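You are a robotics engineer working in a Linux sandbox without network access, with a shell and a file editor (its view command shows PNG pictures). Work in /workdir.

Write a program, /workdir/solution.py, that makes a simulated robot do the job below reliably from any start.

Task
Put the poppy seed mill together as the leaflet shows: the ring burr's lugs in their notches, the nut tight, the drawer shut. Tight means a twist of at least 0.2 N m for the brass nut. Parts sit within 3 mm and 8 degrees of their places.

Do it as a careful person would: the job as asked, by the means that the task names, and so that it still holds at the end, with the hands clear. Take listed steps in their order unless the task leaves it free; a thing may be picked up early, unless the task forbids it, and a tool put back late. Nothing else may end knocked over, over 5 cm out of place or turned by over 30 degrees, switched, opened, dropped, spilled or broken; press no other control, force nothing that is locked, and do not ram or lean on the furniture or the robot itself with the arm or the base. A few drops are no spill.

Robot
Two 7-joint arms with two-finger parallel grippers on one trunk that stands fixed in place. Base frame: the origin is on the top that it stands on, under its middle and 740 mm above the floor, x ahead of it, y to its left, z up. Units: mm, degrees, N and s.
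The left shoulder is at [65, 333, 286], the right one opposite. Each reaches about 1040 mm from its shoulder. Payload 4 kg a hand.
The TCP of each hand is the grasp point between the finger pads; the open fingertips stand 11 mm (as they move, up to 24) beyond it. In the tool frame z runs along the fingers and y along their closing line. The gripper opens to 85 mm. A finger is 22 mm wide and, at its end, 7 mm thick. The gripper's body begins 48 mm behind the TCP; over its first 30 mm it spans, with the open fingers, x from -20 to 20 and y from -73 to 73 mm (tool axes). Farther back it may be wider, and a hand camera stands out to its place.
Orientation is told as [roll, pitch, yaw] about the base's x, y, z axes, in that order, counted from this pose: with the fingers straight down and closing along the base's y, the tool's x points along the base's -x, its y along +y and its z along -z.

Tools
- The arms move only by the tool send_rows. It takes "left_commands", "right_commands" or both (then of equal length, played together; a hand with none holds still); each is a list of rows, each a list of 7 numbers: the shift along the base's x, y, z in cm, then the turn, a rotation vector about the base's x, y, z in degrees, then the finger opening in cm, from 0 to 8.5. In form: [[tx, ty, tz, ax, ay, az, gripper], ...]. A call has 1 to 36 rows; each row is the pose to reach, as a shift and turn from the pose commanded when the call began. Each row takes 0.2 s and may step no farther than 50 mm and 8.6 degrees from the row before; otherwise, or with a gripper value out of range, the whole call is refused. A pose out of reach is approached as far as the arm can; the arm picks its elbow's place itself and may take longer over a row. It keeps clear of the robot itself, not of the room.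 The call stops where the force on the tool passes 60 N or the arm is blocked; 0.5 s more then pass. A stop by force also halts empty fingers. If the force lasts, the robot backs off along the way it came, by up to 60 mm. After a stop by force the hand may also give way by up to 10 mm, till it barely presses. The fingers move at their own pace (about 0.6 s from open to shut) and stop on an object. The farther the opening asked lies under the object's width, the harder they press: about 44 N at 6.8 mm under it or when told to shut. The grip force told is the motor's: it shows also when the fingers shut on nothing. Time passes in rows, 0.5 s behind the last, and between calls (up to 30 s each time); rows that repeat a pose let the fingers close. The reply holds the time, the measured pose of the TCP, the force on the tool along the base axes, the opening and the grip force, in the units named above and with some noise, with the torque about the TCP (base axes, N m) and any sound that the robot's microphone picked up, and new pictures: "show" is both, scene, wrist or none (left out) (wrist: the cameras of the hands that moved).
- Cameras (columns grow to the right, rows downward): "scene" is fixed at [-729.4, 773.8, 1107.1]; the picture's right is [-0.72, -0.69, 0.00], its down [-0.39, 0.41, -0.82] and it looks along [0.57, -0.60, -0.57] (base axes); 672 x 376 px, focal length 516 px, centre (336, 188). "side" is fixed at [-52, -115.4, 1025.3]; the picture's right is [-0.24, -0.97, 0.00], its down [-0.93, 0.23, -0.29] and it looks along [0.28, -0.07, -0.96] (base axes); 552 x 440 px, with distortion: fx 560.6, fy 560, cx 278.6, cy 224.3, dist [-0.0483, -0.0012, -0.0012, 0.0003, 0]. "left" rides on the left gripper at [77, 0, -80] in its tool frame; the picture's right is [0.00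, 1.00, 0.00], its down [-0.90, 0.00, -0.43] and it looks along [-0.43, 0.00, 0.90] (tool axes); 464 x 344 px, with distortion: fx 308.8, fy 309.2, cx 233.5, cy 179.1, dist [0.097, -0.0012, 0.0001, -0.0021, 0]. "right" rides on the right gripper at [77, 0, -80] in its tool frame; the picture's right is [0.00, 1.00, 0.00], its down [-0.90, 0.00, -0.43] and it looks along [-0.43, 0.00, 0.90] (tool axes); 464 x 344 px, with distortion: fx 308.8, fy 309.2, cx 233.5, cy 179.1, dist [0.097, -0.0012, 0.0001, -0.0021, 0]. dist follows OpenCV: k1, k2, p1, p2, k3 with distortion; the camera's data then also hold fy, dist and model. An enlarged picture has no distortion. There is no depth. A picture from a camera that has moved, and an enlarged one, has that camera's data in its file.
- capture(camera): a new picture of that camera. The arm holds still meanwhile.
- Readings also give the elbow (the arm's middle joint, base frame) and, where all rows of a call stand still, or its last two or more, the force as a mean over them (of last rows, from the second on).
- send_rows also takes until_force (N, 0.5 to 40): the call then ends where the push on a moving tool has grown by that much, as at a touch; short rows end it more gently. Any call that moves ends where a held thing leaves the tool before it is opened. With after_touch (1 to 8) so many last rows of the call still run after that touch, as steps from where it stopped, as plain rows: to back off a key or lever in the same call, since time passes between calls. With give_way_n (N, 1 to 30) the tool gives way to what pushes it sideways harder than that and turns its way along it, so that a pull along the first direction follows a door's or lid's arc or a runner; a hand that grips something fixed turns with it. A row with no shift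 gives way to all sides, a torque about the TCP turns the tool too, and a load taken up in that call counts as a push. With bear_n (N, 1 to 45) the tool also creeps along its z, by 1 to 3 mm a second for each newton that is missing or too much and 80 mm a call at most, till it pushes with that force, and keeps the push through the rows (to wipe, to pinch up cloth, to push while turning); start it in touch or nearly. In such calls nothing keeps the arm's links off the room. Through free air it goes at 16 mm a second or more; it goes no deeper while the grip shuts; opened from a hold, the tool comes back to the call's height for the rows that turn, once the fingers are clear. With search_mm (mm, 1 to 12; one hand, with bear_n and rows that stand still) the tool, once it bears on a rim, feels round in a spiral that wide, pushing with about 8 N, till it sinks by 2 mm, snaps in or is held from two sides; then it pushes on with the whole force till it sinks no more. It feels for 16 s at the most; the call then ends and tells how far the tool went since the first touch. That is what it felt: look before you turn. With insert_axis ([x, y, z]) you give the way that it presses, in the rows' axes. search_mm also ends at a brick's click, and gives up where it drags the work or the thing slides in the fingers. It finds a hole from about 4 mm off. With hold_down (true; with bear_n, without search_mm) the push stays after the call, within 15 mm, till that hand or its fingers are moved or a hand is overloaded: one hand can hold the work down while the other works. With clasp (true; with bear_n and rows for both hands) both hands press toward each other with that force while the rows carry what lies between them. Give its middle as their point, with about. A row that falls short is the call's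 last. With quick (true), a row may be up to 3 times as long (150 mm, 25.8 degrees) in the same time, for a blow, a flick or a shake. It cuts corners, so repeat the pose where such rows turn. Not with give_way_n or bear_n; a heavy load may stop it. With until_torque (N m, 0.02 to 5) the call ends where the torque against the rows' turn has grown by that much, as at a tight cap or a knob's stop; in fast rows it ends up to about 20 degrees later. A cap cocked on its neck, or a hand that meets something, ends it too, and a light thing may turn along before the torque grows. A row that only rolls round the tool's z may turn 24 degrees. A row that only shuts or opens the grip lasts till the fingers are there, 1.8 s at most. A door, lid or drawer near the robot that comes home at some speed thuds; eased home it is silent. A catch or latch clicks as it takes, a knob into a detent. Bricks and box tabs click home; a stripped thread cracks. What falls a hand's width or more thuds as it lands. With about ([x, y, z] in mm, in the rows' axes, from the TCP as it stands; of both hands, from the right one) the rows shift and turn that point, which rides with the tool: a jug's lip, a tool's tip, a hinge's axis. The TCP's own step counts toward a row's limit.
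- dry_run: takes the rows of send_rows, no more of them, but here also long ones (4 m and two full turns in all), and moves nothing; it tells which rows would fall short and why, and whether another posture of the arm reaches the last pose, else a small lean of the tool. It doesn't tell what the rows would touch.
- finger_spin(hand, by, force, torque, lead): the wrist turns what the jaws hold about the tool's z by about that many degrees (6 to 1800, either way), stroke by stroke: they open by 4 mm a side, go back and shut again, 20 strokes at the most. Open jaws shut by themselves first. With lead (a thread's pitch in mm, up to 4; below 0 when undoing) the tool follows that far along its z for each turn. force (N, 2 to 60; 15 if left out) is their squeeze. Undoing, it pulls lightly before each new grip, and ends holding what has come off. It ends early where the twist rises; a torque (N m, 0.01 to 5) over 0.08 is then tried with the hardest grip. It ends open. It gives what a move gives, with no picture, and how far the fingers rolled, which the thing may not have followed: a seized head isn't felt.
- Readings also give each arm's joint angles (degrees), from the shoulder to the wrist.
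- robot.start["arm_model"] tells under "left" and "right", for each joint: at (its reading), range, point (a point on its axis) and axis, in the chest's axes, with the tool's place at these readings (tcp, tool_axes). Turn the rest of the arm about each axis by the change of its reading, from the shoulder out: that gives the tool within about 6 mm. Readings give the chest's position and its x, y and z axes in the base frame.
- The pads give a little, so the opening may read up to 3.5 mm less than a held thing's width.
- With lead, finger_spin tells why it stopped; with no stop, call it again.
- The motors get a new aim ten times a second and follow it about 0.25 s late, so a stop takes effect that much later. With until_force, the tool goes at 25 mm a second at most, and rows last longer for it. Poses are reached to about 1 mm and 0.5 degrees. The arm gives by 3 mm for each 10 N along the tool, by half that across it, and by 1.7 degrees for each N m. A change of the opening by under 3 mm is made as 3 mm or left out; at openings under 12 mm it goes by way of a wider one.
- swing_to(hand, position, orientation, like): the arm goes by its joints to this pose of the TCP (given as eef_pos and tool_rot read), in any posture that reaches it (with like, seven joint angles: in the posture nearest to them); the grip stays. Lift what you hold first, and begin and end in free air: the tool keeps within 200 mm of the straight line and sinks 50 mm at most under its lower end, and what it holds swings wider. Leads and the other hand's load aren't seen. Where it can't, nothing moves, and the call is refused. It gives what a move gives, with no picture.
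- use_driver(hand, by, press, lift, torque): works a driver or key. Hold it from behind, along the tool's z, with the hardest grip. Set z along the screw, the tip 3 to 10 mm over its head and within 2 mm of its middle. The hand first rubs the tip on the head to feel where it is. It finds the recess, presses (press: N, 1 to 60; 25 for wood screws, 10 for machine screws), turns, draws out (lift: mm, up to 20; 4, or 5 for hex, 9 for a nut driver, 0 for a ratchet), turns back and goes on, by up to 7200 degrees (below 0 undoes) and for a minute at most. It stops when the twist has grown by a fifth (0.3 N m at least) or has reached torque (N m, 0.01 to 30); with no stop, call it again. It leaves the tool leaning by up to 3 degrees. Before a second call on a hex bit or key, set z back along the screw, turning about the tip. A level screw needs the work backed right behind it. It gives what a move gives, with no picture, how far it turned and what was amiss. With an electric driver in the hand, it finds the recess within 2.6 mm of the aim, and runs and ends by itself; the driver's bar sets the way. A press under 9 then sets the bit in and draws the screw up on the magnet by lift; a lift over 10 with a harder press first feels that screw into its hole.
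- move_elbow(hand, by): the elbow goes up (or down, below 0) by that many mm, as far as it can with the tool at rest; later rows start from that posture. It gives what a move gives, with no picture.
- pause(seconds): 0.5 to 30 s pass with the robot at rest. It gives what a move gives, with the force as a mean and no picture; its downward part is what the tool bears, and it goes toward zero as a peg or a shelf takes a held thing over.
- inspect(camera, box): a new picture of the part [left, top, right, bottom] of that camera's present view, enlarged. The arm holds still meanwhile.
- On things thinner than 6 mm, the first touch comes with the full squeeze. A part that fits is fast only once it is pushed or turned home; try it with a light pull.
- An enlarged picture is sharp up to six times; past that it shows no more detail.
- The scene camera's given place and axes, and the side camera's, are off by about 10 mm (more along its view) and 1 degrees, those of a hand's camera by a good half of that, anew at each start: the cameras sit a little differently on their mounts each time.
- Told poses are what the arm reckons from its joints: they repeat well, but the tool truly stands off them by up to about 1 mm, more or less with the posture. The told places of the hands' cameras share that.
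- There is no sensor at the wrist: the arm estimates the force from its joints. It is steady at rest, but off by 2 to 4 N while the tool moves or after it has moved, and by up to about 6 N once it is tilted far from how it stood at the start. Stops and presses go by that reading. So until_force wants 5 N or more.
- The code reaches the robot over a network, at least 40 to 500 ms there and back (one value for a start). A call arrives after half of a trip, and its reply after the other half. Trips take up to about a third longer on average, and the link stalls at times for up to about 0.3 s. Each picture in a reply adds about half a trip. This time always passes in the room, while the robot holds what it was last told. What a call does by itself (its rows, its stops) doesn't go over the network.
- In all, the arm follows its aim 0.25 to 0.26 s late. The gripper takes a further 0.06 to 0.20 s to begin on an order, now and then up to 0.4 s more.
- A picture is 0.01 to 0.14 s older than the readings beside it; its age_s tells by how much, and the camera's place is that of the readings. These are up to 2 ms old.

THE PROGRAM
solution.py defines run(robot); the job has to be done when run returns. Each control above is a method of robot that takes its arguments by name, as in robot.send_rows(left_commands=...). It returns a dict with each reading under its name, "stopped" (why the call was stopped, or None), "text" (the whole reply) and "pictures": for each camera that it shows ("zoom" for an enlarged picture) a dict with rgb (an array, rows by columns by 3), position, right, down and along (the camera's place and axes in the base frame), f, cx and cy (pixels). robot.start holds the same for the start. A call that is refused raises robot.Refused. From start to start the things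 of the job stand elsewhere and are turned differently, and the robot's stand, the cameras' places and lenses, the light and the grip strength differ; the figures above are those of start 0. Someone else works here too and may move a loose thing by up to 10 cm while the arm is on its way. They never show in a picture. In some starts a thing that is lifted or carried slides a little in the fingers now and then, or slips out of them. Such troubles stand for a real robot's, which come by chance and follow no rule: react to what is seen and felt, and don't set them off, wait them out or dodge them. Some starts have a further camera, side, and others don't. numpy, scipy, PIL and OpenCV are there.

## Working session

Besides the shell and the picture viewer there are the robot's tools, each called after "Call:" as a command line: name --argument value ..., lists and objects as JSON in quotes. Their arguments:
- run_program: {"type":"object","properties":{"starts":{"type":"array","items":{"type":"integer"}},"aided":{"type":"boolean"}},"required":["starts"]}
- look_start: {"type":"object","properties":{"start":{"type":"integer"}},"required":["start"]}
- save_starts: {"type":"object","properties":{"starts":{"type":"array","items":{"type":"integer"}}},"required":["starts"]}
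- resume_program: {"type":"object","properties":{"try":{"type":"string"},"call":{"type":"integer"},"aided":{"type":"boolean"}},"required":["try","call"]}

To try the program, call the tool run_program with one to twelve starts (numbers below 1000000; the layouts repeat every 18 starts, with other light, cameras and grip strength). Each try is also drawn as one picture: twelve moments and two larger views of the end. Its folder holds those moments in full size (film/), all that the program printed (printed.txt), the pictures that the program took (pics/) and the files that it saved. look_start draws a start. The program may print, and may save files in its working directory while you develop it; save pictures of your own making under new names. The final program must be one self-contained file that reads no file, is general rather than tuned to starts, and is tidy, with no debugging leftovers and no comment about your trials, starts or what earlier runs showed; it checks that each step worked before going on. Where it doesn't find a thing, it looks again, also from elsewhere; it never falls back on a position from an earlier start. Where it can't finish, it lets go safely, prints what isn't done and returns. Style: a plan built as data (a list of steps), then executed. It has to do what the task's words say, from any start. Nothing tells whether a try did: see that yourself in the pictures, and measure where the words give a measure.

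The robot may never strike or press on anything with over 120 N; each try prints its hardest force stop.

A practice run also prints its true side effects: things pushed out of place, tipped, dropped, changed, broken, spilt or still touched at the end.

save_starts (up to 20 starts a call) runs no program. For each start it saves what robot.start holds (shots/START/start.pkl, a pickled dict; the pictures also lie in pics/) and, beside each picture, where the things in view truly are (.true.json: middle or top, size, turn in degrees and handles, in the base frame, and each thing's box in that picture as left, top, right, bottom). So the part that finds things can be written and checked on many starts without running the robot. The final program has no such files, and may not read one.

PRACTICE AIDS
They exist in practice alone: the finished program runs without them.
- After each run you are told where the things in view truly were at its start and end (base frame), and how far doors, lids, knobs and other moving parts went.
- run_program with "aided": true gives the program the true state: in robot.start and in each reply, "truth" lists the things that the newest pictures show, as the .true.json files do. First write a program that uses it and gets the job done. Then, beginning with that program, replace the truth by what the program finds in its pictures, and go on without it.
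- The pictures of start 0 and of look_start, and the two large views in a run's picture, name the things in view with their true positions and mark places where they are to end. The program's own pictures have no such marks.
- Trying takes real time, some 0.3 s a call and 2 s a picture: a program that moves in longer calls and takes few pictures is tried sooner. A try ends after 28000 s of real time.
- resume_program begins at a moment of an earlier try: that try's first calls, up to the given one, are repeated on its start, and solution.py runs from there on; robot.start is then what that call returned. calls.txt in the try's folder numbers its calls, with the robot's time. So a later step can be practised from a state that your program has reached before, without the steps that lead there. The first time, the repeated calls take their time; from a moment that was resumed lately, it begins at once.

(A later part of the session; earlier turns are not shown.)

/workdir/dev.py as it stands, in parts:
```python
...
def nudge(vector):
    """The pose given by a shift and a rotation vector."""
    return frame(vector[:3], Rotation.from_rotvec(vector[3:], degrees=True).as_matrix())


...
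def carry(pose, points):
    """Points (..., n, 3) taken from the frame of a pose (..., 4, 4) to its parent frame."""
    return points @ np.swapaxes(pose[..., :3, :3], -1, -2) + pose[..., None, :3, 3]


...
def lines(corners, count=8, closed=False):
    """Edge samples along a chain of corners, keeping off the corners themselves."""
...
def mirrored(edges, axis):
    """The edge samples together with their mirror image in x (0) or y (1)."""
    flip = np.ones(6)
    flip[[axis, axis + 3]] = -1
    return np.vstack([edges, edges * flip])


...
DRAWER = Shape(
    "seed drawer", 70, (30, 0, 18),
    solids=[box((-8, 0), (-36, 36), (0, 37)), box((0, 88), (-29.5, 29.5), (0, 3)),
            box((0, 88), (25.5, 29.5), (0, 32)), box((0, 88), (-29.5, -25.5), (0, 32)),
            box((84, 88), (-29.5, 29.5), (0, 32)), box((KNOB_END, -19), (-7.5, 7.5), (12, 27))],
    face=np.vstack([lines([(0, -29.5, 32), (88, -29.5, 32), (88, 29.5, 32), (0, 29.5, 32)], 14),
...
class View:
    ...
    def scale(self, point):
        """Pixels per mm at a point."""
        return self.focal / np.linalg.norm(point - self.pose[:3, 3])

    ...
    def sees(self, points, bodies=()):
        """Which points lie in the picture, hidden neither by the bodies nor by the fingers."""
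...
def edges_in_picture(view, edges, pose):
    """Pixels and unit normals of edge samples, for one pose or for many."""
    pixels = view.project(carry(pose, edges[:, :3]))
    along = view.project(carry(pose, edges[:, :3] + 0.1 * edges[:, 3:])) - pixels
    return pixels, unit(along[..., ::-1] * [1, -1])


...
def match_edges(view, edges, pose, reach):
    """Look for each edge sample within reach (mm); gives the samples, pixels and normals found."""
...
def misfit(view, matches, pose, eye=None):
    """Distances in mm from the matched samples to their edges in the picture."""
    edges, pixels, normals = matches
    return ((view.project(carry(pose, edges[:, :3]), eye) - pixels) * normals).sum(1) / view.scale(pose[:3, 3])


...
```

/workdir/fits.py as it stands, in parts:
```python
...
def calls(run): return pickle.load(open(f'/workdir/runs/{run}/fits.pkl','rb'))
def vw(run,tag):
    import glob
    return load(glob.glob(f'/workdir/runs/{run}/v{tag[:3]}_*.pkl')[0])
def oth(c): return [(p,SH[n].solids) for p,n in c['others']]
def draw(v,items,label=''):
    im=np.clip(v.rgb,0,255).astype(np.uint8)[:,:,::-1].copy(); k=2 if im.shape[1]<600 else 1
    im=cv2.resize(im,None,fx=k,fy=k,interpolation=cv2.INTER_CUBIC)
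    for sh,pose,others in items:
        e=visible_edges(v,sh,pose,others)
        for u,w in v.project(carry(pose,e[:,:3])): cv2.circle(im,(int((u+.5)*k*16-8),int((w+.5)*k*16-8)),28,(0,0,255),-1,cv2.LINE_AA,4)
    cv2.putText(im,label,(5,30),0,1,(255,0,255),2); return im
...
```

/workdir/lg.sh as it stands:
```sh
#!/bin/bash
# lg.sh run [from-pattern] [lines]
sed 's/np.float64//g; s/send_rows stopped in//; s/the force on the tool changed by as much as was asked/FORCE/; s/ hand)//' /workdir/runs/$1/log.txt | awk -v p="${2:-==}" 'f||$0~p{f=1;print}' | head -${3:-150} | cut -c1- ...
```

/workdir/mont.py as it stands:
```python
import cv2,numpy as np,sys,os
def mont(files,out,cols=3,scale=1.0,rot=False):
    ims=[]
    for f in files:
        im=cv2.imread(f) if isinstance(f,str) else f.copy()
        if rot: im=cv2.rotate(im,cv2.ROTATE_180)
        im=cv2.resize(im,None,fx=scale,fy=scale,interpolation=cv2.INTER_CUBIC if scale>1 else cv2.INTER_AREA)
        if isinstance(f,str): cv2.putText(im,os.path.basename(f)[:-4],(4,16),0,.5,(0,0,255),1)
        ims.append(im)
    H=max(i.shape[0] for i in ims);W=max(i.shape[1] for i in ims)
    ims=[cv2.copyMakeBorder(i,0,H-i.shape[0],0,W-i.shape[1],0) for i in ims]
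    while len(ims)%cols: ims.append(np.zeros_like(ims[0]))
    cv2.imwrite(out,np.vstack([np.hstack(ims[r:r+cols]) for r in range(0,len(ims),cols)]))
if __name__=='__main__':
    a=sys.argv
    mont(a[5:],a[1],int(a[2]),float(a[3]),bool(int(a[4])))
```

Call:
run_program --starts '[180,182,183,184,186,187,191,193,194,197]' --aided true

```text
start 180: the program ran to its end; ended at 1282 s after 449 calls; force stops 0; side effects: none; picture: runs/028_start180/film.png
truly, at the start (base frame, mm): thrust washer middle [379.0, -335.0, 4.0], turned -123.0 degrees; cone burr middle [280.0, -238.0, 13.0], turned -98.0 degrees; ring burr middle [194.0, -146.0, 17.0], turned -103.0 degrees; brass funnel middle [252.0, 70.0, 20.0], turned 27.0 degrees; crank middle [192.0, -341.0, 21.0], turned -68.0 degrees; seed drawer middle [126.0, 41.0, 19.0], turned -173.0 degrees; brass nut middle [221.0, -59.0, 7.0], turned 55.0 degrees; leaflet middle [537.0, -134.0, 133.0], turned -90.0 degrees; sugar snowman middle [310.0, 175.0, 24.0], turned -90.0 degrees
truly, at the end (base frame, mm): thrust washer middle [320.0, -145.0, 62.0], turned -108.0 degrees; cone burr middle [320.0, -145.0, 79.0], turned -87.0 degrees; ring burr middle [320.0, -144.0, 75.0], turned -88.0 degrees; brass funnel middle [321.0, -145.0, 102.0], turned -11.0 degrees; crank middle [319.0, -183.0, 148.0], turned -91.0 degrees; seed drawer middle [300.0, -144.0, 27.0], turned -90.0 degrees; brass nut middle [320.0, -145.0, 147.0], turned 25.0 degrees; leaflet middle [534.0, 465.0, 133.0], turned -90.0 degrees; iced cake board middle [270.0, 465.0, 11.0], turned -90.0 degrees
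#195 t443 put the crank on the shaft's hexagon: the crank has slid in the fingers
#207 t473 put the crank on the shaft's hexagon: the seed drawer and the crank stood elsewhere
#304 t790 screw the nut tight: the nut is not down
#344 t969 put the drawer in its opening: the seed drawer is gone from its place
#371 t1038 put the drawer in its opening: the right arm was stopped: stopped in row 5 (right hand): the held thing left the tool; the commanded pose is now the measured one
#387 t1084 put the drawer in its opening: the seed drawer is gone from its place
#446 t1262 The mill is put together.

start 182: the program ran to its end; ended at 1356 s after 515 calls; force stops 0; side effects: none; picture: runs/028_start182/film.png
truly, at the start (base frame, mm): thrust washer middle [281.0, -293.0, 4.0], turned -115.0 degrees; cone burr middle [315.0, -144.0, 13.0], turned 155.0 degrees; ring burr middle [177.0, -185.0, 17.0], turned -178.0 degrees; brass funnel middle [414.0, 43.0, 20.0], turned -31.0 degrees; crank middle [404.0, -291.0, 21.0], turned 126.0 degrees; seed drawer middle [136.0, -24.0, 19.0], turned 63.0 degrees; brass nut middle [298.0, -54.0, 7.0], turned 84.0 degrees; leaflet middle [631.0, -113.0, 133.0], turned -91.0 degrees; sugar snowman middle [410.0, 175.0, 24.0], turned -90.0 degrees; gingerbread tree middle [460.0, 265.0, 50.0], turned -90.0 degrees; gingerbread tree middle [502.0, 265.0, 50.0], turned -90.0 degrees; gingerbread man middle [418.0, 265.0, 44.0], turned -90.0 degrees
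truly, at the end (base frame, mm): thrust washer middle [420.0, -145.0, 62.0], turned -87.0 degrees; cone burr middle [420.0, -145.0, 79.0], turned 173.0 degrees; ring burr middle [420.0, -146.0, 75.0], turned -89.0 degrees; brass funnel middle [420.0, -146.0, 102.0], turned -31.0 degrees; crank middle [413.0, -183.0, 148.0], turned -100.0 degrees; seed drawer middle [293.0, -120.0, 19.0], turned -104.0 degrees; brass nut middle [420.0, -145.0, 147.0], turned 35.0 degrees; iced cake board middle [370.0, 465.0, 11.0], turned -90.0 degrees
#218 t468 put the nut on the thread: the brass nut is gone from its place
#321 t913 put the drawer in its opening: the seed drawer has slid in the fingers
#341 t948 put the drawer in its opening: the left arm was stopped: stopped in row 1 (left hand): the held thing left the tool; the commanded pose is now the measured one
#411 t1115 push the drawer shut: the drawer is not shut
#424 t1152 push the drawer shut: the left arm was stopped: stopped in row 5 (left hand): the held thing left the tool; the commanded pose is now the measured one
#442 t1217 push the drawer shut: the drawer is not shut
#487 t1295 push the drawer shut: the seed drawer has slid in the fingers
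#511 t1346 push the drawer shut: the seed drawer slipped out of the fingers
#513 t1350 Not done: push the drawer shut.

start 183: the program ran to its end; ended at 1321 s after 540 calls; force stops 0; side effects: none; picture: runs/028_start183/film.png
truly, at the start (base frame, mm): thrust washer middle [160.0, -401.0, 4.0], turned 147.0 degrees; cone burr middle [381.0, -421.0, 13.0], turned 156.0 degrees; ring burr middle [425.0, -338.0, 17.0], turned 103.0 degrees; brass funnel middle [388.0, -17.0, 20.0], turned -112.0 degrees; crank middle [231.0, -243.0, 21.0], turned -12.0 degrees; seed drawer middle [225.0, -13.0, 19.0], turned -120.0 degrees; brass nut middle [214.0, -326.0, 7.0], turned 131.0 degrees; leaflet middle [581.0, -223.0, 133.0], turned -88.0 degrees; sugar snowman middle [360.0, 125.0, 24.0], turned -90.0 degrees; gingerbread tree middle [452.0, 215.0, 50.0], turned -90.0 degrees; gingerbread tree middle [410.0, 215.0, 50.0], turned -90.0 degrees; gingerbread man middle [368.0, 215.0, 44.0], turned -90.0 degrees
truly, at the end (base frame, mm): thrust washer middle [371.0, -195.0, 62.0], turned 160.0 degrees; cone burr middle [370.0, -195.0, 79.0], turned -156.0 degrees; ring burr middle [370.0, -194.0, 75.0], turned 89.0 degrees; brass funnel middle [371.0, -194.0, 102.0], turned -78.0 degrees; crank middle [370.0, -233.0, 148.0], turned -91.0 degrees; seed drawer middle [350.0, -194.0, 27.0], turned -90.0 degrees; brass nut middle [370.0, -195.0, 147.0], turned 122.0 degrees; iced cake board middle [320.0, 415.0, 11.0], turned -90.0 degrees; leaflet middle [584.0, 415.0, 133.0], turned -90.0 degrees
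#69 t182 put the thrust washer on the shaft: the thrust washer has slid in the fingers
#191 t391 set the funnel on the ring burr: the fingers shut on something else than the brass funnel
#199 t404 set the funnel on the ring burr: the brass funnel is gone from its place
#350 t766 screw the nut tight: the nut is not down
#452 t1066 push the drawer shut: the drawer is not shut
#502 t1191 push the drawer shut: the drawer is not shut
#517 t1231 push the drawer shut: the left arm was stopped: stopped in row 5 (left hand): the held thing left the tool; the commanded pose is now the measured one
#537 t1302 The mill is put together.

start 184: the program ran to its end; ended at 568 s after 253 calls; force stops 0; side effects: none; picture: runs/028_start184/film.png
truly, at the start (base frame, mm): thrust washer middle [205.0, -295.0, 4.0], turned -94.0 degrees; cone burr middle [214.0, -231.0, 13.0], turned 33.0 degrees; ring burr middle [345.0, -289.0, 17.0], turned 102.0 degrees; brass funnel middle [316.0, 23.0, 20.0], turned 62.0 degrees; crank middle [26.0, -121.0, 21.0], turned 139.0 degrees; seed drawer middle [123.0, 47.0, 19.0], turned -20.0 degrees; brass nut middle [193.0, -343.0, 7.0], turned 73.0 degrees; leaflet middle [532.0, -163.0, 133.0], turned -91.0 degrees; sugar snowman middle [310.0, 175.0, 24.0], turned -90.0 degrees
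truly, at the end (base frame, mm): thrust washer middle [320.0, -145.0, 62.0], turned -88.0 degrees; cone burr middle [320.0, -145.0, 79.0], turned 50.0 degrees; ring burr middle [320.0, -145.0, 75.0], turned 89.0 degrees; brass funnel middle [-10.0, -100.0, 26.0], turned 70.0 degrees; crank middle [26.0, -121.0, 21.0], turned 139.0 degrees; seed drawer middle [104.0, 56.0, 19.0], turned -31.0 degrees; brass nut middle [193.0, -343.0, 7.0], turned 73.0 degrees; leaflet middle [534.0, 465.0, 133.0], turned -90.0 degrees; iced cake board middle [270.0, 465.0, 11.0], turned -90.0 degrees
#160 t402 set the funnel on the ring burr: the brass funnel has slid in the fingers
#250 t558 set the funnel on the ring burr: the brass funnel is not in sight
#252 t565 Not done: set the funnel on the ring burr; put the crank on the shaft's hexagon; put the nut on the thread; screw the nut tight; put the drawer in its opening; push the drawer shut.

start 186: the program ran to its end; ended at 1572 s after 622 calls; force stops 0; side effects: none; picture: runs/028_start186/film.png
truly, at the start (base frame, mm): thrust washer middle [235.0, -524.0, 4.0], turned 7.0 degrees; cone burr middle [356.0, -434.0, 13.0], turned 16.0 degrees; ring burr middle [316.0, -535.0, 17.0], turned -11.0 degrees; brass funnel middle [333.0, -172.0, 20.0], turned 63.0 degrees; crank middle [245.0, -311.0, 21.0], turned -62.0 degrees; seed drawer middle [178.0, -443.0, 19.0], turned -90.0 degrees; brass nut middle [351.0, -325.0, 7.0], turned -136.0 degrees; gingerbread tree middle [460.0, 65.0, 50.0], turned -90.0 degrees; gingerbread tree middle [502.0, 65.0, 50.0], turned -90.0 degrees; gingerbread man middle [418.0, 65.0, 44.0], turned -90.0 degrees; sugar snowman middle [410.0, -25.0, 24.0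], turned -90.0 degrees; leaflet middle [602.0, -304.0, 133.0], turned -93.0 degrees; gingerbread fence middle [376.0, 65.0, 29.0], turned -90.0 degrees; biscuit rack middle [418.0, 65.0, 10.0], turned -90.0 degrees; gingerbread fence middle [334.0, 65.0, 29.0], turned -90.0 degrees; green gumdrop middle [275.0, -24.0, 9.0], turned -90.0 degrees
truly, at the end (base frame, mm): thrust washer middle [420.0, -345.0, 62.0], turned 41.0 degrees; cone burr middle [420.0, -345.0, 79.0], turned 16.0 degrees; ring burr middle [420.0, -345.0, 75.0], turned 89.0 degrees; brass funnel middle [420.0, -345.0, 102.0], turned 48.0 degrees; crank middle [419.0, -383.0, 148.0], turned -92.0 degrees; seed drawer middle [149.0, -420.0, 19.0], turned -88.0 degrees; brass nut middle [420.0, -345.0, 147.0], turned -176.0 degrees
#326 t979 put the drawer in its opening: the seed drawer is gone from its place
#405 t1187 push the drawer shut: the drawer is not shut
#471 t1292 push the drawer shut: the seed drawer does not go in
#533 t1417 push the drawer shut: the drawer is not shut
#599 t1523 push the drawer shut: the seed drawer does not go in
#618 t1560 push the drawer shut: the fingers did not get round the seed drawer
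#620 t1564 Not done: push the drawer shut.

start 187: the program ran to its end; ended at 2044 s after 956 calls; force stops 0; side effects: none; picture: runs/028_start187/film.png
truly, at the start (base frame, mm): thrust washer middle [223.0, -205.0, 4.0], turned -66.0 degrees; cone burr middle [311.0, -215.0, 13.0], turned -96.0 degrees; ring burr middle [401.0, -306.0, 17.0], turned -49.0 degrees; brass funnel middle [392.0, 66.0, 20.0], turned -69.0 degrees; crank middle [227.0, -286.0, 21.0], turned -109.0 degrees; seed drawer middle [207.0, -33.0, 19.0], turned 138.0 degrees; brass nut middle [142.0, -211.0, 7.0], turned -143.0 degrees; leaflet middle [625.0, -125.0, 133.0], turned -91.0 degrees; sugar snowman middle [410.0, 175.0, 24.0], turned -90.0 degrees
truly, at the end (base frame, mm): thrust washer middle [420.0, -144.0, 62.0], turned -63.0 degrees; cone burr middle [420.0, -144.0, 79.0], turned -84.0 degrees; ring burr middle [419.0, -145.0, 75.0], turned 91.0 degrees; brass funnel middle [420.0, -145.0, 102.0], turned -82.0 degrees; crank middle [235.0, -320.0, 13.0], turned -115.0 degrees; seed drawer middle [207.0, -33.0, 19.0], turned 138.0 degrees; brass nut middle [142.0, -211.0, 7.0], turned -143.0 degrees; iced cake board middle [370.0, 465.0, 11.0], turned -90.0 degrees
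#141 t328 set the ring burr's lugs in their notches: the ring burr has slid in the fingers
#161 t377 set the ring burr's lugs in their notches: the ring burr has slid in the fingers
#181 t425 set the ring burr's lugs in their notches: the ring burr slipped out of the fingers
#299 t602 set the funnel on the ring burr: the brass funnel has slid in the fingers
#360 t699 put the crank on the shaft's hexagon: the crank is gone from its place
#382 t750 put the crank on the shaft's hexagon: the left arm was stopped: stopped in row 5 (left hand): the held thing left the tool; the commanded pose is now the measured one
#477 t950 put the crank on the shaft's hexagon: the crank is gone from its place
#572 t1161 put the crank on the shaft's hexagon: the crank is gone from its place
#667 t1383 put the crank on the shaft's hexagon: the crank is gone from its place
#762 t1595 put the crank on the shaft's hexagon: the crank is gone from its place
#857 t1814 put the crank on the shaft's hexagon: the crank is gone from its place
#952 t2029 put the crank on the shaft's hexagon: the crank is gone from its place
#954 t2037 Not done: put the crank on the shaft's hexagon; put the nut on the thread; screw the nut tight; put the drawer in its opening; push the drawer shut.

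start 191: the program ran to its end; ended at 1470 s after 700 calls; force stops 0; side effects: none; picture: runs/028_start191/film.png
truly, at the start (base frame, mm): thrust washer middle [124.0, -605.0, 4.0], turned -170.0 degrees; cone burr middle [343.0, -355.0, 13.0], turned -73.0 degrees; ring burr middle [258.0, -641.0, 17.0], turned 60.0 degrees; brass funnel middle [417.0, -244.0, 20.0], turned -140.0 degrees; crank middle [229.0, -534.0, 21.0], turned 149.0 degrees; seed drawer middle [199.0, -291.0, 19.0], turned 143.0 degrees; brass nut middle [295.0, -424.0, 7.0], turned -19.0 degrees; gingerbread tree middle [502.0, -35.0, 50.0], turned -90.0 degrees; gingerbread tree middle [460.0, -35.0, 50.0], turned -90.0 degrees; gingerbread man middle [418.0, -35.0, 44.0], turned -90.0 degrees; leaflet middle [634.0, 165.0, 133.0], turned -90.0 degrees; biscuit rack middle [418.0, -35.0, 10.0], turned -90.0 degrees; gingerbread fence middle [376.0, -35.0, 29.0], turned -90.0 degrees; sugar snowman middle [410.0, -125.0, 24.0], turned -90.0 degrees; gingerbread fence middle [334.0, -35.0, 29.0], turned -90.0 degrees; red gumdrop middle [275.0, -20.0, 9.0], turned -90.0 degrees
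truly, at the end (base frame, mm): thrust washer middle [420.0, -445.0, 62.0], turned -109.0 degrees; cone burr middle [420.0, -445.0, 79.0], turned -73.0 degrees; ring burr middle [420.0, -445.0, 75.0], turned 89.0 degrees; brass funnel middle [421.0, -444.0, 102.0], turned -155.0 degrees; crank middle [420.0, -483.0, 148.0], turned -91.0 degrees; seed drawer middle [266.0, -296.0, 19.0], turned -91.0 degrees; brass nut middle [420.0, -445.0, 147.0], turned -46.0 degrees; gingerbread roof middle [265.0, 372.0, 10.0], turned -90.0 degrees; biscuit rack middle [435.0, 405.0, 10.0], turned -90.0 degrees
#100 t251 put the cone burr on the shaft: the cone burr slipped out of the fingers
#157 t346 set the ring burr's lugs in their notches: the right arm was stopped: stopped in row 5 (right hand): the held thing left the tool; the commanded pose is now the measured one
#357 t938 put the drawer in its opening: the fingers did not get round the seed drawer
#374 t982 put the drawer in its opening: the left arm was stopped: stopped (left hand): the held thing left the tool; the commanded pose is now the measured one
#397 t1036 put the drawer in its opening: the seed drawer is gone from its place
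#424 t1097 put the drawer in its opening: the seed drawer has slid in the fingers
#502 t1190 put the drawer in its opening: the seed drawer does not go in
#554 t1260 put the drawer in its opening: the seed drawer has slid in the fingers
#605 t1332 put the drawer in its opening: the seed drawer slipped out of the fingers
#689 t1445 put the drawer in its opening: the seed drawer does not go in
#698 t1463 Not done: put the drawer in its opening; push the drawer shut.

start 193: the program ran to its end; ended at 1212 s after 460 calls; force stops 0; side effects: none; picture: runs/028_start193/film.png
truly, at the start (base frame, mm): thrust washer middle [461.0, -154.0, 4.0], turned -20.0 degrees; cone burr middle [480.0, -469.0, 13.0], turned -49.0 degrees; ring burr middle [343.0, -359.0, 17.0], turned 33.0 degrees; brass funnel middle [449.0, -58.0, 20.0], turned 72.0 degrees; crank middle [139.0, -213.0, 21.0], turned -78.0 degrees; seed drawer middle [322.0, -209.0, 19.0], turned 170.0 degrees; brass nut middle [485.0, -380.0, 7.0], turned 153.0 degrees; sugar snowman middle [410.0, 75.0, 24.0], turned -90.0 degrees; gingerbread tree middle [460.0, 165.0, 50.0], turned -90.0 degrees; leaflet middle [634.0, -233.0, 133.0], turned -91.0 degrees; gingerbread tree middle [502.0, 165.0, 50.0], turned -90.0 degrees; gingerbread man middle [418.0, 165.0, 44.0], turned -90.0 degrees; gingerbread fence middle [376.0, 165.0, 29.0], turned -90.0 degrees; biscuit rack middle [418.0, 165.0, 10.0], turned -90.0 degrees; gingerbread fence middle [334.0, 165.0, 29.0], turned -90.0 degrees; green gumdrop middle [275.0, 76.0, 9.0], turned -90.0 degrees
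truly, at the end (base frame, mm): thrust washer middle [420.0, -245.0, 62.0], turned -22.0 degrees; cone burr middle [420.0, -245.0, 79.0], turned -26.0 degrees; ring burr middle [420.0, -245.0, 75.0], turned 91.0 degrees; brass funnel middle [419.0, -245.0, 102.0], turned -107.0 degrees; crank middle [420.0, -283.0, 148.0], turned -91.0 degrees; seed drawer middle [400.0, -245.0, 27.0], turned -90.0 degrees; brass nut middle [420.0, -245.0, 147.0], turned 136.0 degrees; gingerbread roof middle [265.0, 572.0, 10.0], turned -90.0 degrees; iced cake board middle [370.0, 365.0, 11.0], turned -90.0 degrees
#121 t303 set the ring burr's lugs in their notches: the right arm was stopped: stopped in row 4 (right hand): the held thing left the tool; the commanded pose is now the measured one
#170 t391 set the funnel on the ring burr: the brass funnel stood elsewhere
#188 t419 set the funnel on the ring burr: the brass funnel has slid in the fingers
#274 t587 put the nut on the thread: the brass nut slipped out of the fingers
#410 t1067 push the drawer shut: the drawer is not shut
#457 t1193 The mill is put together.

start 194: the program ran to its end; ended at 1084 s after 452 calls; force stops 1, the hardest at 60 N; side effects: none; picture: runs/028_start194/film.png
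truly, at the start (base frame, mm): thrust washer middle [316.0, -19.0, 4.0], turned -18.0 degrees; cone burr middle [483.0, -340.0, 13.0], turned -96.0 degrees; ring burr middle [206.0, -324.0, 17.0], turned 73.0 degrees; brass funnel middle [435.0, 29.0, 20.0], turned -17.0 degrees; crank middle [311.0, -223.0, 21.0], turned 1.0 degrees; seed drawer middle [203.0, -85.0, 19.0], turned -173.0 degrees; brass nut middle [317.0, -121.0, 7.0], turned -146.0 degrees; leaflet middle [638.0, -193.0, 133.0], turned -90.0 degrees; sugar snowman middle [410.0, 125.0, 24.0], turned -90.0 degrees; gingerbread tree middle [460.0, 215.0, 50.0], turned -90.0 degrees; gingerbread tree middle [502.0, 215.0, 50.0], turned -90.0 degrees; gingerbread man middle [418.0, 215.0, 44.0], turned -90.0 degrees; gingerbread fence middle [376.0, 215.0, 29.0], turned -90.0 degrees; green gumdrop middle [275.0, 126.0, 9.0], turned -90.0 degrees; biscuit rack middle [418.0, 215.0, 10.0], turned -90.0 degrees; gingerbread fence middle [334.0, 215.0, 29.0], turned -90.0 degrees
truly, at the end (base frame, mm): thrust washer middle [420.0, -195.0, 62.0], turned -18.0 degrees; cone burr middle [420.0, -195.0, 79.0], turned -68.0 degrees; ring burr middle [419.0, -195.0, 75.0], turned 91.0 degrees; brass funnel middle [420.0, -196.0, 102.0], turned -31.0 degrees; crank middle [420.0, -233.0, 148.0], turned -91.0 degrees; seed drawer middle [400.0, -195.0, 27.0], turned -90.0 degrees; brass nut middle [420.0, -195.0, 147.0], turned -144.0 degrees; iced cake board middle [370.0, 415.0, 11.0], turned -90.0 degrees
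#95 t250 put the cone burr on the shaft: the right arm was stopped: stopped in row 7 (right hand): the held thing left the tool; the commanded pose is now the measured one
#255 t543 put the nut on the thread: the left arm was stopped: stopped in row 5 (left hand): the held thing left the tool; the commanded pose is now the measured one
#277 t592 put the nut on the thread: the left arm was stopped: stopped in row 8 (left hand): the held thing left the tool; the commanded pose is now the measured one
#301 t644 put the nut on the thread: the brass nut has slid in the fingers
#449 t1066 The mill is put together.

start 197: the program ran to its end; ended at 1335 s after 622 calls; force stops 0; side effects: none; picture: runs/028_start197/film.png
truly, at the start (base frame, mm): thrust washer middle [197.0, -199.0, 4.0], turned 140.0 degrees; cone burr middle [103.0, -149.0, 13.0], turned -80.0 degrees; ring burr middle [342.0, -281.0, 17.0], turned 128.0 degrees; brass funnel middle [260.0, 7.0, 20.0], turned -52.0 degrees; crank middle [204.0, -144.0, 21.0], turned 177.0 degrees; seed drawer middle [110.0, 15.0, 19.0], turned 164.0 degrees; brass nut middle [233.0, -352.0, 7.0], turned -111.0 degrees; leaflet middle [535.0, -155.0, 133.0], turned -88.0 degrees
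truly, at the end (base frame, mm): thrust washer middle [320.0, -145.0, 62.0], turned 146.0 degrees; cone burr middle [320.0, -145.0, 79.0], turned -49.0 degrees; ring burr middle [320.0, -144.0, 75.0], turned 92.0 degrees; brass funnel middle [320.0, -143.0, 102.0], turned -65.0 degrees; crank middle [320.0, -183.0, 148.0], turned -91.0 degrees; seed drawer middle [235.0, -146.0, 23.0], turned -90.0 degrees; brass nut middle [320.0, -145.0, 147.0], turned -125.0 degrees; leaflet middle [534.0, 465.0, 133.0], turned -90.0 degrees; iced cake board middle [270.0, 465.0, 11.0], turned -90.0 degrees
#273 t640 screw the nut tight: the nut is not down
#356 t919 push the drawer shut: the drawer is not shut
#425 t1001 push the drawer shut: the seed drawer does not go in
#496 t1144 push the drawer shut: the drawer is not shut
#563 t1224 push the drawer shut: the seed drawer does not go in
#618 t1315 push the drawer shut: the seed drawer is not on its seat
#620 t1324 Not done: push the drawer shut.
```

```bash
cd /workdir; for s in 180 182 186 191 193 194; do echo "--$s grip $(grep -m1 taken runs/028_start$s/log.txt | awk '{print $6}')"; grep -h "spin" runs/028_start$s/log.txt | sed 's/finger_spin fingers rolled://; s/| strokes//; s/stopped: //' | awk '/^    #/{t=$0; sub(/^ *#[0-9]* /,"",t); next} {s=$0; sub(/.*nut/,"nut",s); print $4,$5,t,s}' | cut -c1-170; done; grep -h "  spin" runs/028_start182/log.txt | cut -c1-120
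```

```text
--180 grip 39.6
900 0.12  900.0 : 6 nut [320.0, -145.0, 150.0] -124.0 crank -90.0
900 0.12  0.0 : 0 | the grip shut on nothing nut [320.0, -145.0, 150.0] -148.0 crank -90.0
120 0.2  120.0 : 2 nut [320.0, -145.0, 150.0] -172.0 crank -79.0
120 0.3  120.0 : 2 nut [320.0, -145.0, 150.0] 68.0 crank -80.0
120 0.4  120.0 : 2 nut [320.0, -145.0, 150.0] -52.0 crank -80.0
120 0.55  120.0 : 2 nut [320.0, -145.0, 149.0] -173.0 crank -79.0
900 0.12  842.0 : 7 | the twist at the wrist rose to the torque asked for nut [320.0, -145.0, 147.0] 36.0 crank -91.0
120 0.2  2.0 : 2 | the twist at the wrist rose to the torque asked for nut [320.0, -145.0, 147.0] 33.0 crank -91.0
120 0.3  1.0 : 2 | the twist at the wrist rose to the torque asked for nut [320.0, -145.0, 147.0] 31.0 crank -91.0
120 0.4  56.0 : 2 | the twist at the wrist rose to the torque asked for nut [320.0, -145.0, 147.0] 26.0 crank -91.0
120 0.55  120.0 : 2 nut [320.0, -145.0, 147.0] 25.0 crank -91.0
--182 grip 42.2
900 0.12  900.0 : 6 nut [420.0, -145.0, 150.0] -112.0 crank -90.0
900 0.12  900.0 : 6 nut [420.0, -145.0, 148.0] 68.0 crank -90.0
900 0.12  151.0 : 3 | the twist at the wrist rose to the torque asked for nut [420.0, -145.0, 148.0] -85.0 crank -101.0
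120 0.2  120.0 : 3 nut [420.0, -145.0, 147.0] 155.0 crank -100.0
120 0.3  101.0 : 4 | the twist at the wrist rose to the torque asked for nut [420.0, -145.0, 147.0] 41.0 crank -100.0
120 0.4  21.0 : 2 | the twist at the wrist rose to the torque asked for nut [420.0, -145.0, 147.0] 37.0 crank -100.0
120 0.55  45.0 : 2 | the twist at the wrist rose to the torque asked for nut [420.0, -145.0, 147.0] 35.0 crank -100.0
--186 grip 29.1
900 0.12  900.0 : 6 nut [420.0, -345.0, 150.0] 27.0 crank -90.0
900 0.12  900.0 : 6 nut [420.0, -345.0, 148.0] -155.0 crank -90.0
900 0.12  353.0 : 5 | the twist at the wrist rose to the torque asked for nut [420.0, -345.0, 147.0] -159.0 crank -91.0
120 0.2  2.0 : 2 | the twist at the wrist rose to the torque asked for nut [420.0, -345.0, 147.0] -166.0 crank -91.0
120 0.3  11.0 : 2 | the twist at the wrist rose to the torque asked for nut [420.0, -345.0, 147.0] -174.0 crank -91.0
120 0.4  120.0 : 2 nut [420.0, -345.0, 147.0] -175.0 crank -91.0
120 0.55  120.0 : 2 nut [420.0, -345.0, 147.0] -176.0 crank -92.0
--191 grip 31.6
900 0.12  900.0 : 6 nut [420.0, -445.0, 150.0] 158.0 crank -90.0
900 0.12  700.0 : 5 nut [420.0, -445.0, 149.0] -178.0 crank -90.0
900 0.12  559.0 : 6 | the twist at the wrist rose to the torque asked for nut [420.0, -445.0, 147.0] -23.0 crank -91.0
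120 0.2  2.0 : 2 | the twist at the wrist rose to the torque asked for nut [420.0, -445.0, 147.0] -39.0 crank -91.0
120 0.3  17.0 : 2 | the twist at the wrist rose to the torque asked for nut [420.0, -445.0, 147.0] -44.0 crank -91.0
120 0.4  120.0 : 2 nut [420.0, -445.0, 147.0] -45.0 crank -91.0
120 0.55  120.0 : 2 nut [420.0, -445.0, 147.0] -46.0 crank -91.0
--193 grip 37.7
900 0.12  900.0 : 6 nut [420.0, -245.0, 150.0] -17.0 crank -90.0
900 0.12  900.0 : 6 nut [420.0, -245.0, 148.0] 156.0 crank -90.0
900 0.12  354.0 : 5 | the twist at the wrist rose to the torque asked for nut [420.0, -245.0, 147.0] 156.0 crank -91.0
120 0.2  2.0 : 2 | the twist at the wrist rose to the torque asked for nut [420.0, -245.0, 147.0] 148.0 crank -91.0
120 0.3  11.0 : 2 | the twist at the wrist rose to the torque asked for nut [420.0, -245.0, 147.0] 142.0 crank -91.0
120 0.4  71.0 : 4 | the twist at the wrist rose to the torque asked for nut [420.0, -245.0, 147.0] 137.0 crank -91.0
120 0.55  120.0 : 2 nut [420.0, -245.0, 147.0] 136.0 crank -91.0
--194 grip 30.7
900 0.12  900.0 : 6 nut [420.0, -195.0, 150.0] 58.0 crank -90.0
900 0.12  900.0 : 6 nut [420.0, -195.0, 148.0] -125.0 crank -90.0
900 0.12 finger_spin stops so far: 1, the hardest at 60 N | the force on the tool passed its limit at 60 N (the readings are from after the stop); the commanded pose is n
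120 0.2 finger_spin stops so far: 1, the hardest at 60 N | fingers rolled: 120.0 : 2 nut [420.0, -195.0, 148.0] 129.0 crank -90.0
120 0.3 finger_spin stops so far: 1, the hardest at 60 N | fingers rolled: 120.0 : 2 nut [420.0, -195.0, 147.0] 9.0 crank -90.0
120 0.4 finger_spin stops so far: 1, the hardest at 60 N | fingers rolled: 120.0 : 2 nut [420.0, -195.0, 147.0] -111.0 crank -90.0
120 0.55 finger_spin stops so far: 1, the hardest at 60 N | fingers rolled: 120.0 : 2 nut [420.0, -195.0, 147.0] -144.0 crank -91.0
  spin #267 t623 900 0.12 [ 0.1 73.2] [ 34.  -90.3] [-0.33  0.88 -2.77] 39.6 nut [420.0, -145.0, 150.0] -112.0 crank -90
  spin #272 t697 900 0.12 [-10.3  67.6] [ 35.  -90.2] [-0.43  0.58 -1.47] 40.4 nut [420.0, -145.0, 148.0] 68.0 crank -90
  spin #277 t732 900 0.12 [ 122.8 -175.4] [ 99.3 -98.5] [-0.13  0.68 -8.37] 40.0 nut [420.0, -145.0, 148.0] -85.0 crank 
  spin #282 t762 120 0.2 [ 122.3 -175.6] [ 104.8 -124.2] [ 0.07  0.58 -3.37] 39.2 nut [420.0, -145.0, 147.0] 155.0 crank
  spin #287 t797 120 0.3 [ 122.4 -175.2] [ 105.6 -115.8] [ 0.17  0.68 -1.87] 39.2 nut [420.0, -145.0, 147.0] 41.0 crank 
  spin #292 t824 120 0.4 [ 122.6 -175.2] [106.4 -90.4] [-0.33  0.08 -0.07] 40.4 nut [420.0, -145.0, 147.0] 37.0 crank -1
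  spin #297 t854 120 0.55 [ 122.5 -175.4] [100.7 -68.5] [-0.13 -0.02 -0.07] 39.2 nut [420.0, -145.0, 147.0] 35.0 crank -
```

```bash
cd /workdir; for s in 197 193 186; do echo "--$s"; ./lg.sh 028_start$s "put the drawer in" 400 | grep -v "^  detect\|^    #.*FORCE" | head -22 | cut -c1-130; done
```

```text
--197
== #307 t800 put the drawer in its opening cpu 82
take #307 t800 seed drawer left cost 3.3 lean 12
  taken #317 t829 w 7.9 33.8 in hand [-0.3, 0.4, 0.5, 0.1, 0.2, 0.4]
  slide 070_l seed drawer [-0.2, 0.4, 0.0, 0.0, -0.0, 0.4] 0.79 w 7.9
  feel #322 t846 left [0.1, 0.2, -0.1] part [-152.0, -0.1, 11.1, 0.1, -0.1, -0.0] F [-0.7, 0.4, -0.8]
  feel #324 t848 left [-0.4, -0.3, -0.6] part [-141.5, 0.4, 11.6, 0.1, -0.1, -0.0] F [-1.3, -0.3, -2.2]
  slide 071_l seed drawer [-0.0, 0.6, 0.0, -0.0, 0.0, 0.2] 0.84 w 7.9
  mill 072_l [0.0, 0.0, 0.0, 0.0, 0.0, -0.0]
  feel #330 t853 left [23.5, -0.9, 0.5] part [-137.8, 1.0, 10.5, 0.1, 0.3, -0.1] F [-1.8, -0.8, -2.6]
  feel #331 t854 left [0.1, 0.7, -0.4] part [-142.1, 0.4, 11.4, -0.2, -0.0, -0.0] F [-1.2, -0.6, -2.8]
  slide 073_l seed drawer [0.2, 0.4, 0.0, -0.0, 0.0, 0.4] 0.83 w 7.9
  mill 074_l [0.0, 0.0, 0.0, 0.0, 0.0, -0.0]
  feel #337 t859 left [-0.8, 0.1, -0.4] part [-113.3, 0.9, 11.4, -0.2, 0.1, 0.2] F [-2.6, 0.4, -2.2]
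  mill 075_l [0.0, 0.0, 0.1, 0.0, 0.0, 0.0]
  along 075_l seed drawer [-115.6, -0.0, 3.5, 1.0, -4.2, -1.5] 0.77
== #343 t873 push the drawer shut cpu 93
  mill 076_l [0.2, 0.2, 0.1, 0.0, 0.0, 0.0]
  along 076_l seed drawer [-110.5, 0.6, 3.6, 0.5, -3.1, 0.4] 0.71
!! #356 t919 push the drawer shut: the drawer is not shut
take #358 t928 seed drawer left cost 2.7 lean 12
  taken #367 t947 w 7.9 34.3 in hand [-0.4, -0.8, -0.2, 0.1, -0.0, 1.1]
  slide 078_l seed drawer [0.1, -0.0, 0.0, -0.0, 0.0, 0.2] 0.74 w 7.9
--193
== #356 t948 put the drawer in its opening cpu 108
take #356 t948 seed drawer left cost 2.9 lean 0
  taken #370 t976 w 7.9 37.5 in hand [-0.9, -0.3, -0.7, 0.0, 0.0, 0.9]
  slide 080_l seed drawer [0.7, -0.6, 0.0, -0.1, 0.0, 0.7] 0.85 w 7.9
  feel #375 t993 left [-0.1, -0.3, 0.0] part [-152.1, 0.5, 11.0, 0.2, 0.2, 0.1] F [-0.6, 0.4, -0.2]
  feel #379 t996 left [-0.2, -0.3, 0.3] part [-141.5, 0.4, 10.7, 0.1, -0.4, 0.1] F [-2.0, 0.0, -1.8]
  slide 081_l seed drawer [0.5, -0.1, 0.0, -0.1, 0.0, 0.6] 0.87 w 7.9
  mill 082_l [0.0, 0.0, 0.0, 0.0, 0.0, 0.0]
  feel #385 t1001 left [24.2, 0.8, 0.5] part [-138.4, -0.6, 10.5, 0.2, 0.2, -0.1] F [-1.3, -0.6, -1.2]
  feel #386 t1002 left [-0.3, -0.6, -0.1] part [-141.2, 1.9, 11.1, 0.1, -0.5, -0.1] F [-0.3, -1.1, -1.0]
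  slide 083_l seed drawer [0.2, -0.9, 0.0, 0.1, -0.0, 0.6] 0.82 w 7.9
  mill 084_l [0.0, 0.0, 0.0, 0.0, 0.0, 0.0]
  feel #391 t1006 left [-0.4, -0.3, 0.2] part [-113.4, 1.4, 10.8, -0.1, -0.2, -0.3] F [-1.4, -0.6, -1.5]
  mill 085_l [0.1, -0.2, 0.0, 0.0, 0.0, 0.1]
  along 085_l seed drawer [-113.8, -0.0, 3.0, 0.9, -5.6, -0.7] 0.85
== #397 t1021 push the drawer shut cpu 121
  mill 086_l [-0.0, 0.1, 0.0, 0.0, 0.0, 0.0]
  along 086_l seed drawer [-105.0, -0.4, 4.9, 0.8, -4.0, -0.4] 0.85
!! #410 t1067 push the drawer shut: the drawer is not shut
take #412 t1076 seed drawer left cost 2.7 lean 12
  taken #422 t1101 w 58.3 37.5 in hand [-0.7, 0.3, -0.1, 0.2, -0.4, 0.0]
  slide 088_l seed drawer [-0.3, 0.1, 0.0, -0.0, -0.0, -0.1] 0.76 w 58.3
--186
== #321 t943 put the drawer in its opening cpu 106
take #321 t943 seed drawer right cost 9.4 lean 35
!! #326 t979 put the drawer in its opening: the seed drawer is gone from its place
  mill 073_r [0.5, -0.3, 0.2, 0.0, 0.0, 0.0]
  along 073_r seed drawer [-48.8, -0.6, 9.3, -0.0, -10.4, 0.2] 0.0
take #337 t1013 seed drawer right cost 10.1 lean 35
  taken #349 t1062 w 58.4 28.8 in hand [0.1, 0.2, 0.0, 0.2, -0.0, 1.0]
  feel #354 t1074 left [0.1, -0.7, -3.9] part [-205.6, -19.5, -0.1, -0.1, 0.0, -44.4] F [-0.3, -2.6, -0.6]
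set down #356 t1077 1
take #356 t1077 seed drawer left cost 2.9 lean 12
  taken #371 t1111 w 8.0 29.0 in hand [-0.5, -0.5, 0.1, 0.1, -0.0, 0.4]
  slide 081_l seed drawer [-0.9, 0.3, -0.0, 0.0, 0.0, -0.2] 0.74 w 8.0
  feel #376 t1127 left [0.1, -0.9, 0.8] part [-152.1, 1.0, 10.2, 0.1, 0.0, 0.2] F [0.0, 0.0, 1.6]
  feel #380 t1131 left [0.3, -0.9, -0.2] part [-142.3, 1.0, 11.2, 0.1, 0.0, 0.3] F [0.7, 0.8, -0.7]
  slide 082_l seed drawer [-0.6, 0.1, -0.0, 0.2, -0.0, 0.2] 0.71 w 8.0
  mill 083_l [-0.0, 0.0, 0.0, 0.0, 0.0, 0.0]
  feel #386 t1138 left [0.5, -0.4, -0.1] part [-114.4, 0.6, 11.1, 0.1, -0.1, 0.3] F [-0.3, 1.3, -0.7]
  mill 084_l [0.2, -0.7, 0.1, 0.0, 0.0, 0.0]
  along 084_l seed drawer [-115.2, -0.5, 3.3, 0.8, -5.0, -0.9] 0.83
== #392 t1154 push the drawer shut cpu 181
  mill 085_l [0.3, -0.6, 0.1, 0.0, 0.0, 0.1]
  along 085_l seed drawer [-104.4, -0.7, 7.2, 1.1, -2.6, -1.0] 0.8
```

```bash
cd /workdir; ./lg.sh 028_start197 "push the drawer shut" 3;  grep -n -A14 "push the drawer shut cpu" runs/028_start194/log.txt | cut -c1-200; python3 fits.py 028_start197 3 0.6 075 076 071 028_start193:086 028_start186:085 028_start186:082
```

```text
== #343 t873 push the drawer shut cpu 93
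    #349  row 12 (left: FORCE
  mill 076_l [0.2, 0.2, 0.1, 0.0, 0.0, 0.0]
262:== #434 t1013 push the drawer shut cpu 112
263-    #435 send_rows stops so far: 1, the hardest at 60 N
264-    #436 send_rows stops so far: 1, the hardest at 60 N
265-    #437 swing_to stops so far: 1, the hardest at 60 N
266-    #438 send_rows stops so far: 1, the hardest at 60 N
267-    #439 send_rows stops so far: 1, the hardest at 60 N
268-    #440 send_rows stops so far: 1, the hardest at 60 N
269-    #441 send_rows stops so far: 1, the hardest at 60 N
270-    #442 send_rows stops so far: 1, the hardest at 60 N
271-    #443 send_rows stops so far: 1, the hardest at 60 N
272-    #444 send_rows stops so far: 1, the hardest at 60 N
273-    #445 send_rows stops so far: 1, the hardest at 60 N
274-    #446 send_rows stops so far: 1, the hardest at 60 N
275-    #447 swing_to stops so far: 1, the hardest at 60 N
276-    #448 send_rows stops so far: 1, the hardest at 60 N
```

View /workdir/v/a.png

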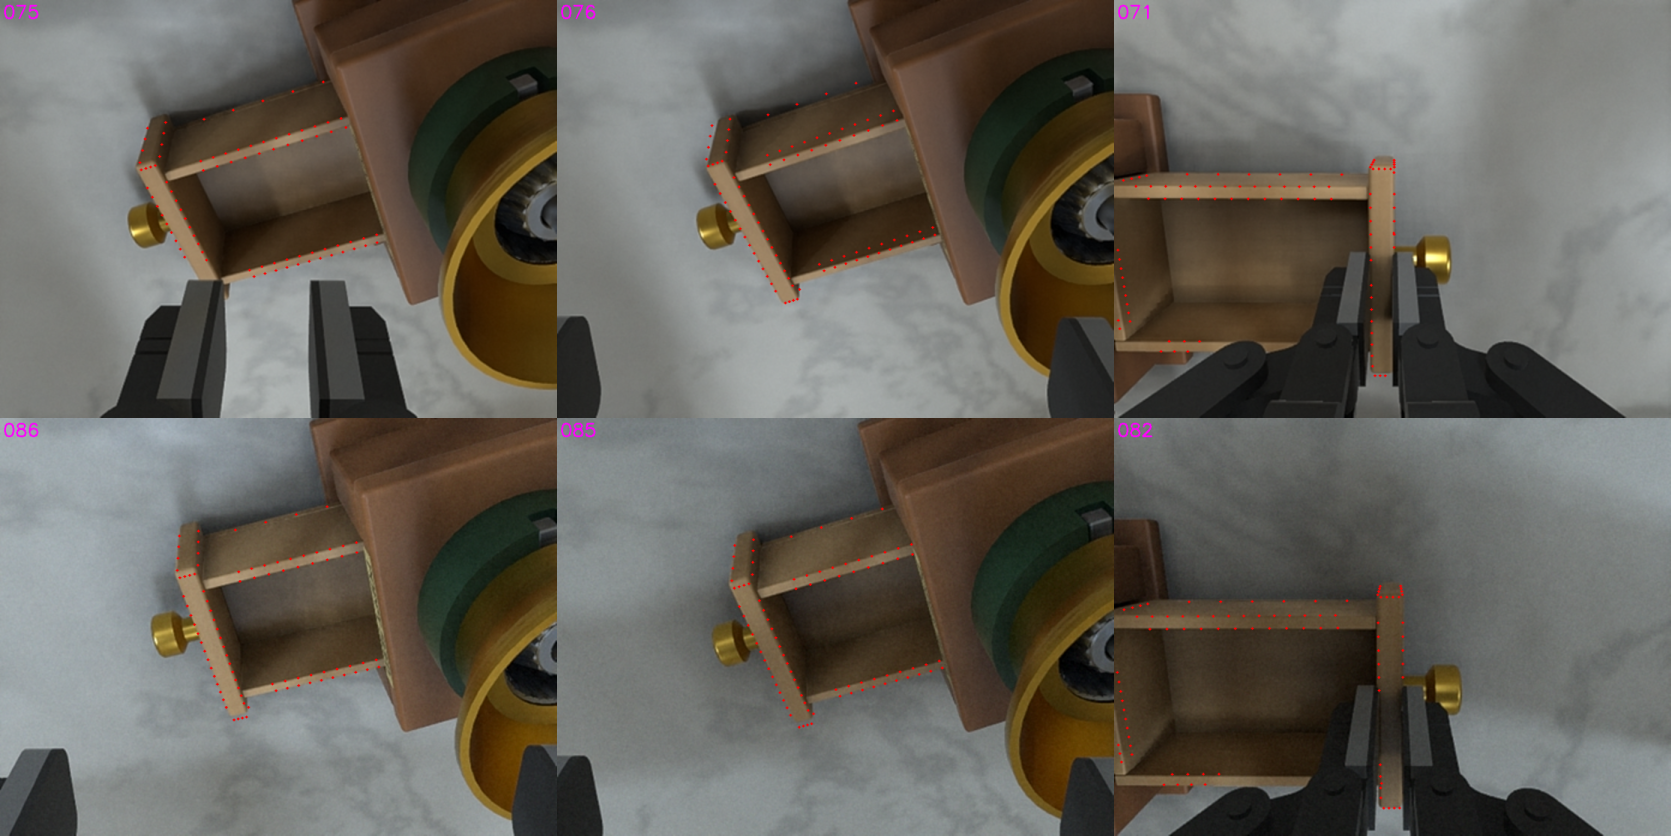

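```bash
cd /workdir; cat > t4.py <<'E'
from fits import *
import dev, glob
from scipy.optimize import least_squares
items=[]
for run in sorted(glob.glob('runs/02[78]_*')):
    run=run[5:]; C=calls(run); D=[c for c in C if c['fn']=='detect' and c['shape']=='seed drawer' and c['result'] and c['result'][1]>0.55]
    for c in D:
        v=vw(run,c['view']); p=c['result'][0]
        if v.scale(p[:3,3])>2.5: items.append((v,p,oth(c),run[-3:]+':'+c['view']))
print(len(items)); items=items[::max(1,len(items)//24)]
names='ho hi H L Li ph pw pf pb zb fl'.split(); x0=np.array([29.5,25.5,32,88,84,36.7,35.7,-7.6,-0.2,0.5,4.])
def edges(x):
    ho,hi,H,L,Li,ph,pw,pf,pb,zb,fl=x
    return np.vstack([lines([(0,-ho,H),(L,-ho,H),(L,ho,H),(0,ho,H)],14),lines([(0,-hi,H),(Li,-hi,H),(Li,hi,H),(0,hi,H)],12),
      lines([(pf,-40,ph),(pf,40,ph)],14),lines([(pb,-40,ph),(pb,40,ph)],14),
      mirrored(np.vstack([lines([(0,ho,zb),(L,ho,zb),(L,ho,H)],6),lines([(pf,pw,zb),(pf,pw,ph),(pb,pw,ph),(pb,pw,zb)],4),lines([(pf,0,zb),(pf,pw,zb)],4),lines([(L,0,zb),(L,ho,zb)],4),
       lines([(0,hi,fl),(Li,hi,fl),(Li,0,fl)],6)]),1)])
x=np.r_[x0,np.zeros(3*len(items))]
P=lambda x,i: items[i][1]@nudge(np.r_[x[11+3*i:13+3*i],0,0,0,x[13+3*i]])
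for reach in (1.8,1.4,1.0,0.7):
    M=[]
    for i,(v,p,o,_) in enumerate(items):
        e=edges(x[:11]); e=np.c_[e,np.arange(len(e))]; p=P(x,i)
        e=e[v.sees(carry(p,e[:,:3]),[(p,DRAWER.solids),*o])]
        pix,n=edges_in_picture(v,e[:,:6],p)
        ee,px,nn=match_edges(v,e[:,:6],p,reach); idx=[int(e[np.abs(e[:,:6]-r).sum(1).argmin(),6]) for r in ee]
        M.append((idx,px,nn))
    def res(x):
        E=edges(x[:11]); return np.concatenate([misfit(items[i][0],(E[m[0]],m[1],m[2]),P(x,i)) for i,m in enumerate(M)]+[(x[7:8]+x[8:9]+7.8)*10,(x[5:6]-36.7)*3])
    r=least_squares(res,x,loss='cauchy',f_scale=reach/4); x=r.x
    print(dict(zip(names,x[:11].round(2).tolist())),np.median(np.abs(r.fun)).round(3))
from dataclasses import replace
S=replace(DRAWER,face=edges(x[:11]),edges=DRAWER.edges[:0])
mont([draw(items[i][0],[(S,P(x,i),items[i][2])],items[i][3]) for i in (0,7,14,20)],'v/a.png',2,0.75)
E
python3 t4.py
```

```text
0
{'ho': 29.5, 'hi': 25.5, 'H': 32.0, 'L': 88.0, 'Li': 84.0, 'ph': 36.7, 'pw': 35.7, 'pf': -7.6, 'pb': -0.2, 'zb': 0.5, 'fl': 4.0} 0.0
{'ho': 29.5, 'hi': 25.5, 'H': 32.0, 'L': 88.0, 'Li': 84.0, 'ph': 36.7, 'pw': 35.7, 'pf': -7.6, 'pb': -0.2, 'zb': 0.5, 'fl': 4.0} 0.0
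{'ho': 29.5, 'hi': 25.5, 'H': 32.0, 'L': 88.0, 'Li': 84.0, 'ph': 36.7, 'pw': 35.7, 'pf': -7.6, 'pb': -0.2, 'zb': 0.5, 'fl': 4.0} 0.0
{'ho': 29.5, 'hi': 25.5, 'H': 32.0, 'L': 88.0, 'Li': 84.0, 'ph': 36.7, 'pw': 35.7, 'pf': -7.6, 'pb': -0.2, 'zb': 0.5, 'fl': 4.0} 0.0Traceback (most recent call last):
  File "/workdir/t4.py", line 34, in <module>
    mont([draw(items[i][0],[(S,P(x,i),items[i][2])],items[i][3]) for i in (0,7,14,20)],'v/a.png',2,0.75)
               ~~~~~^^^
IndexError: list index out of range
```

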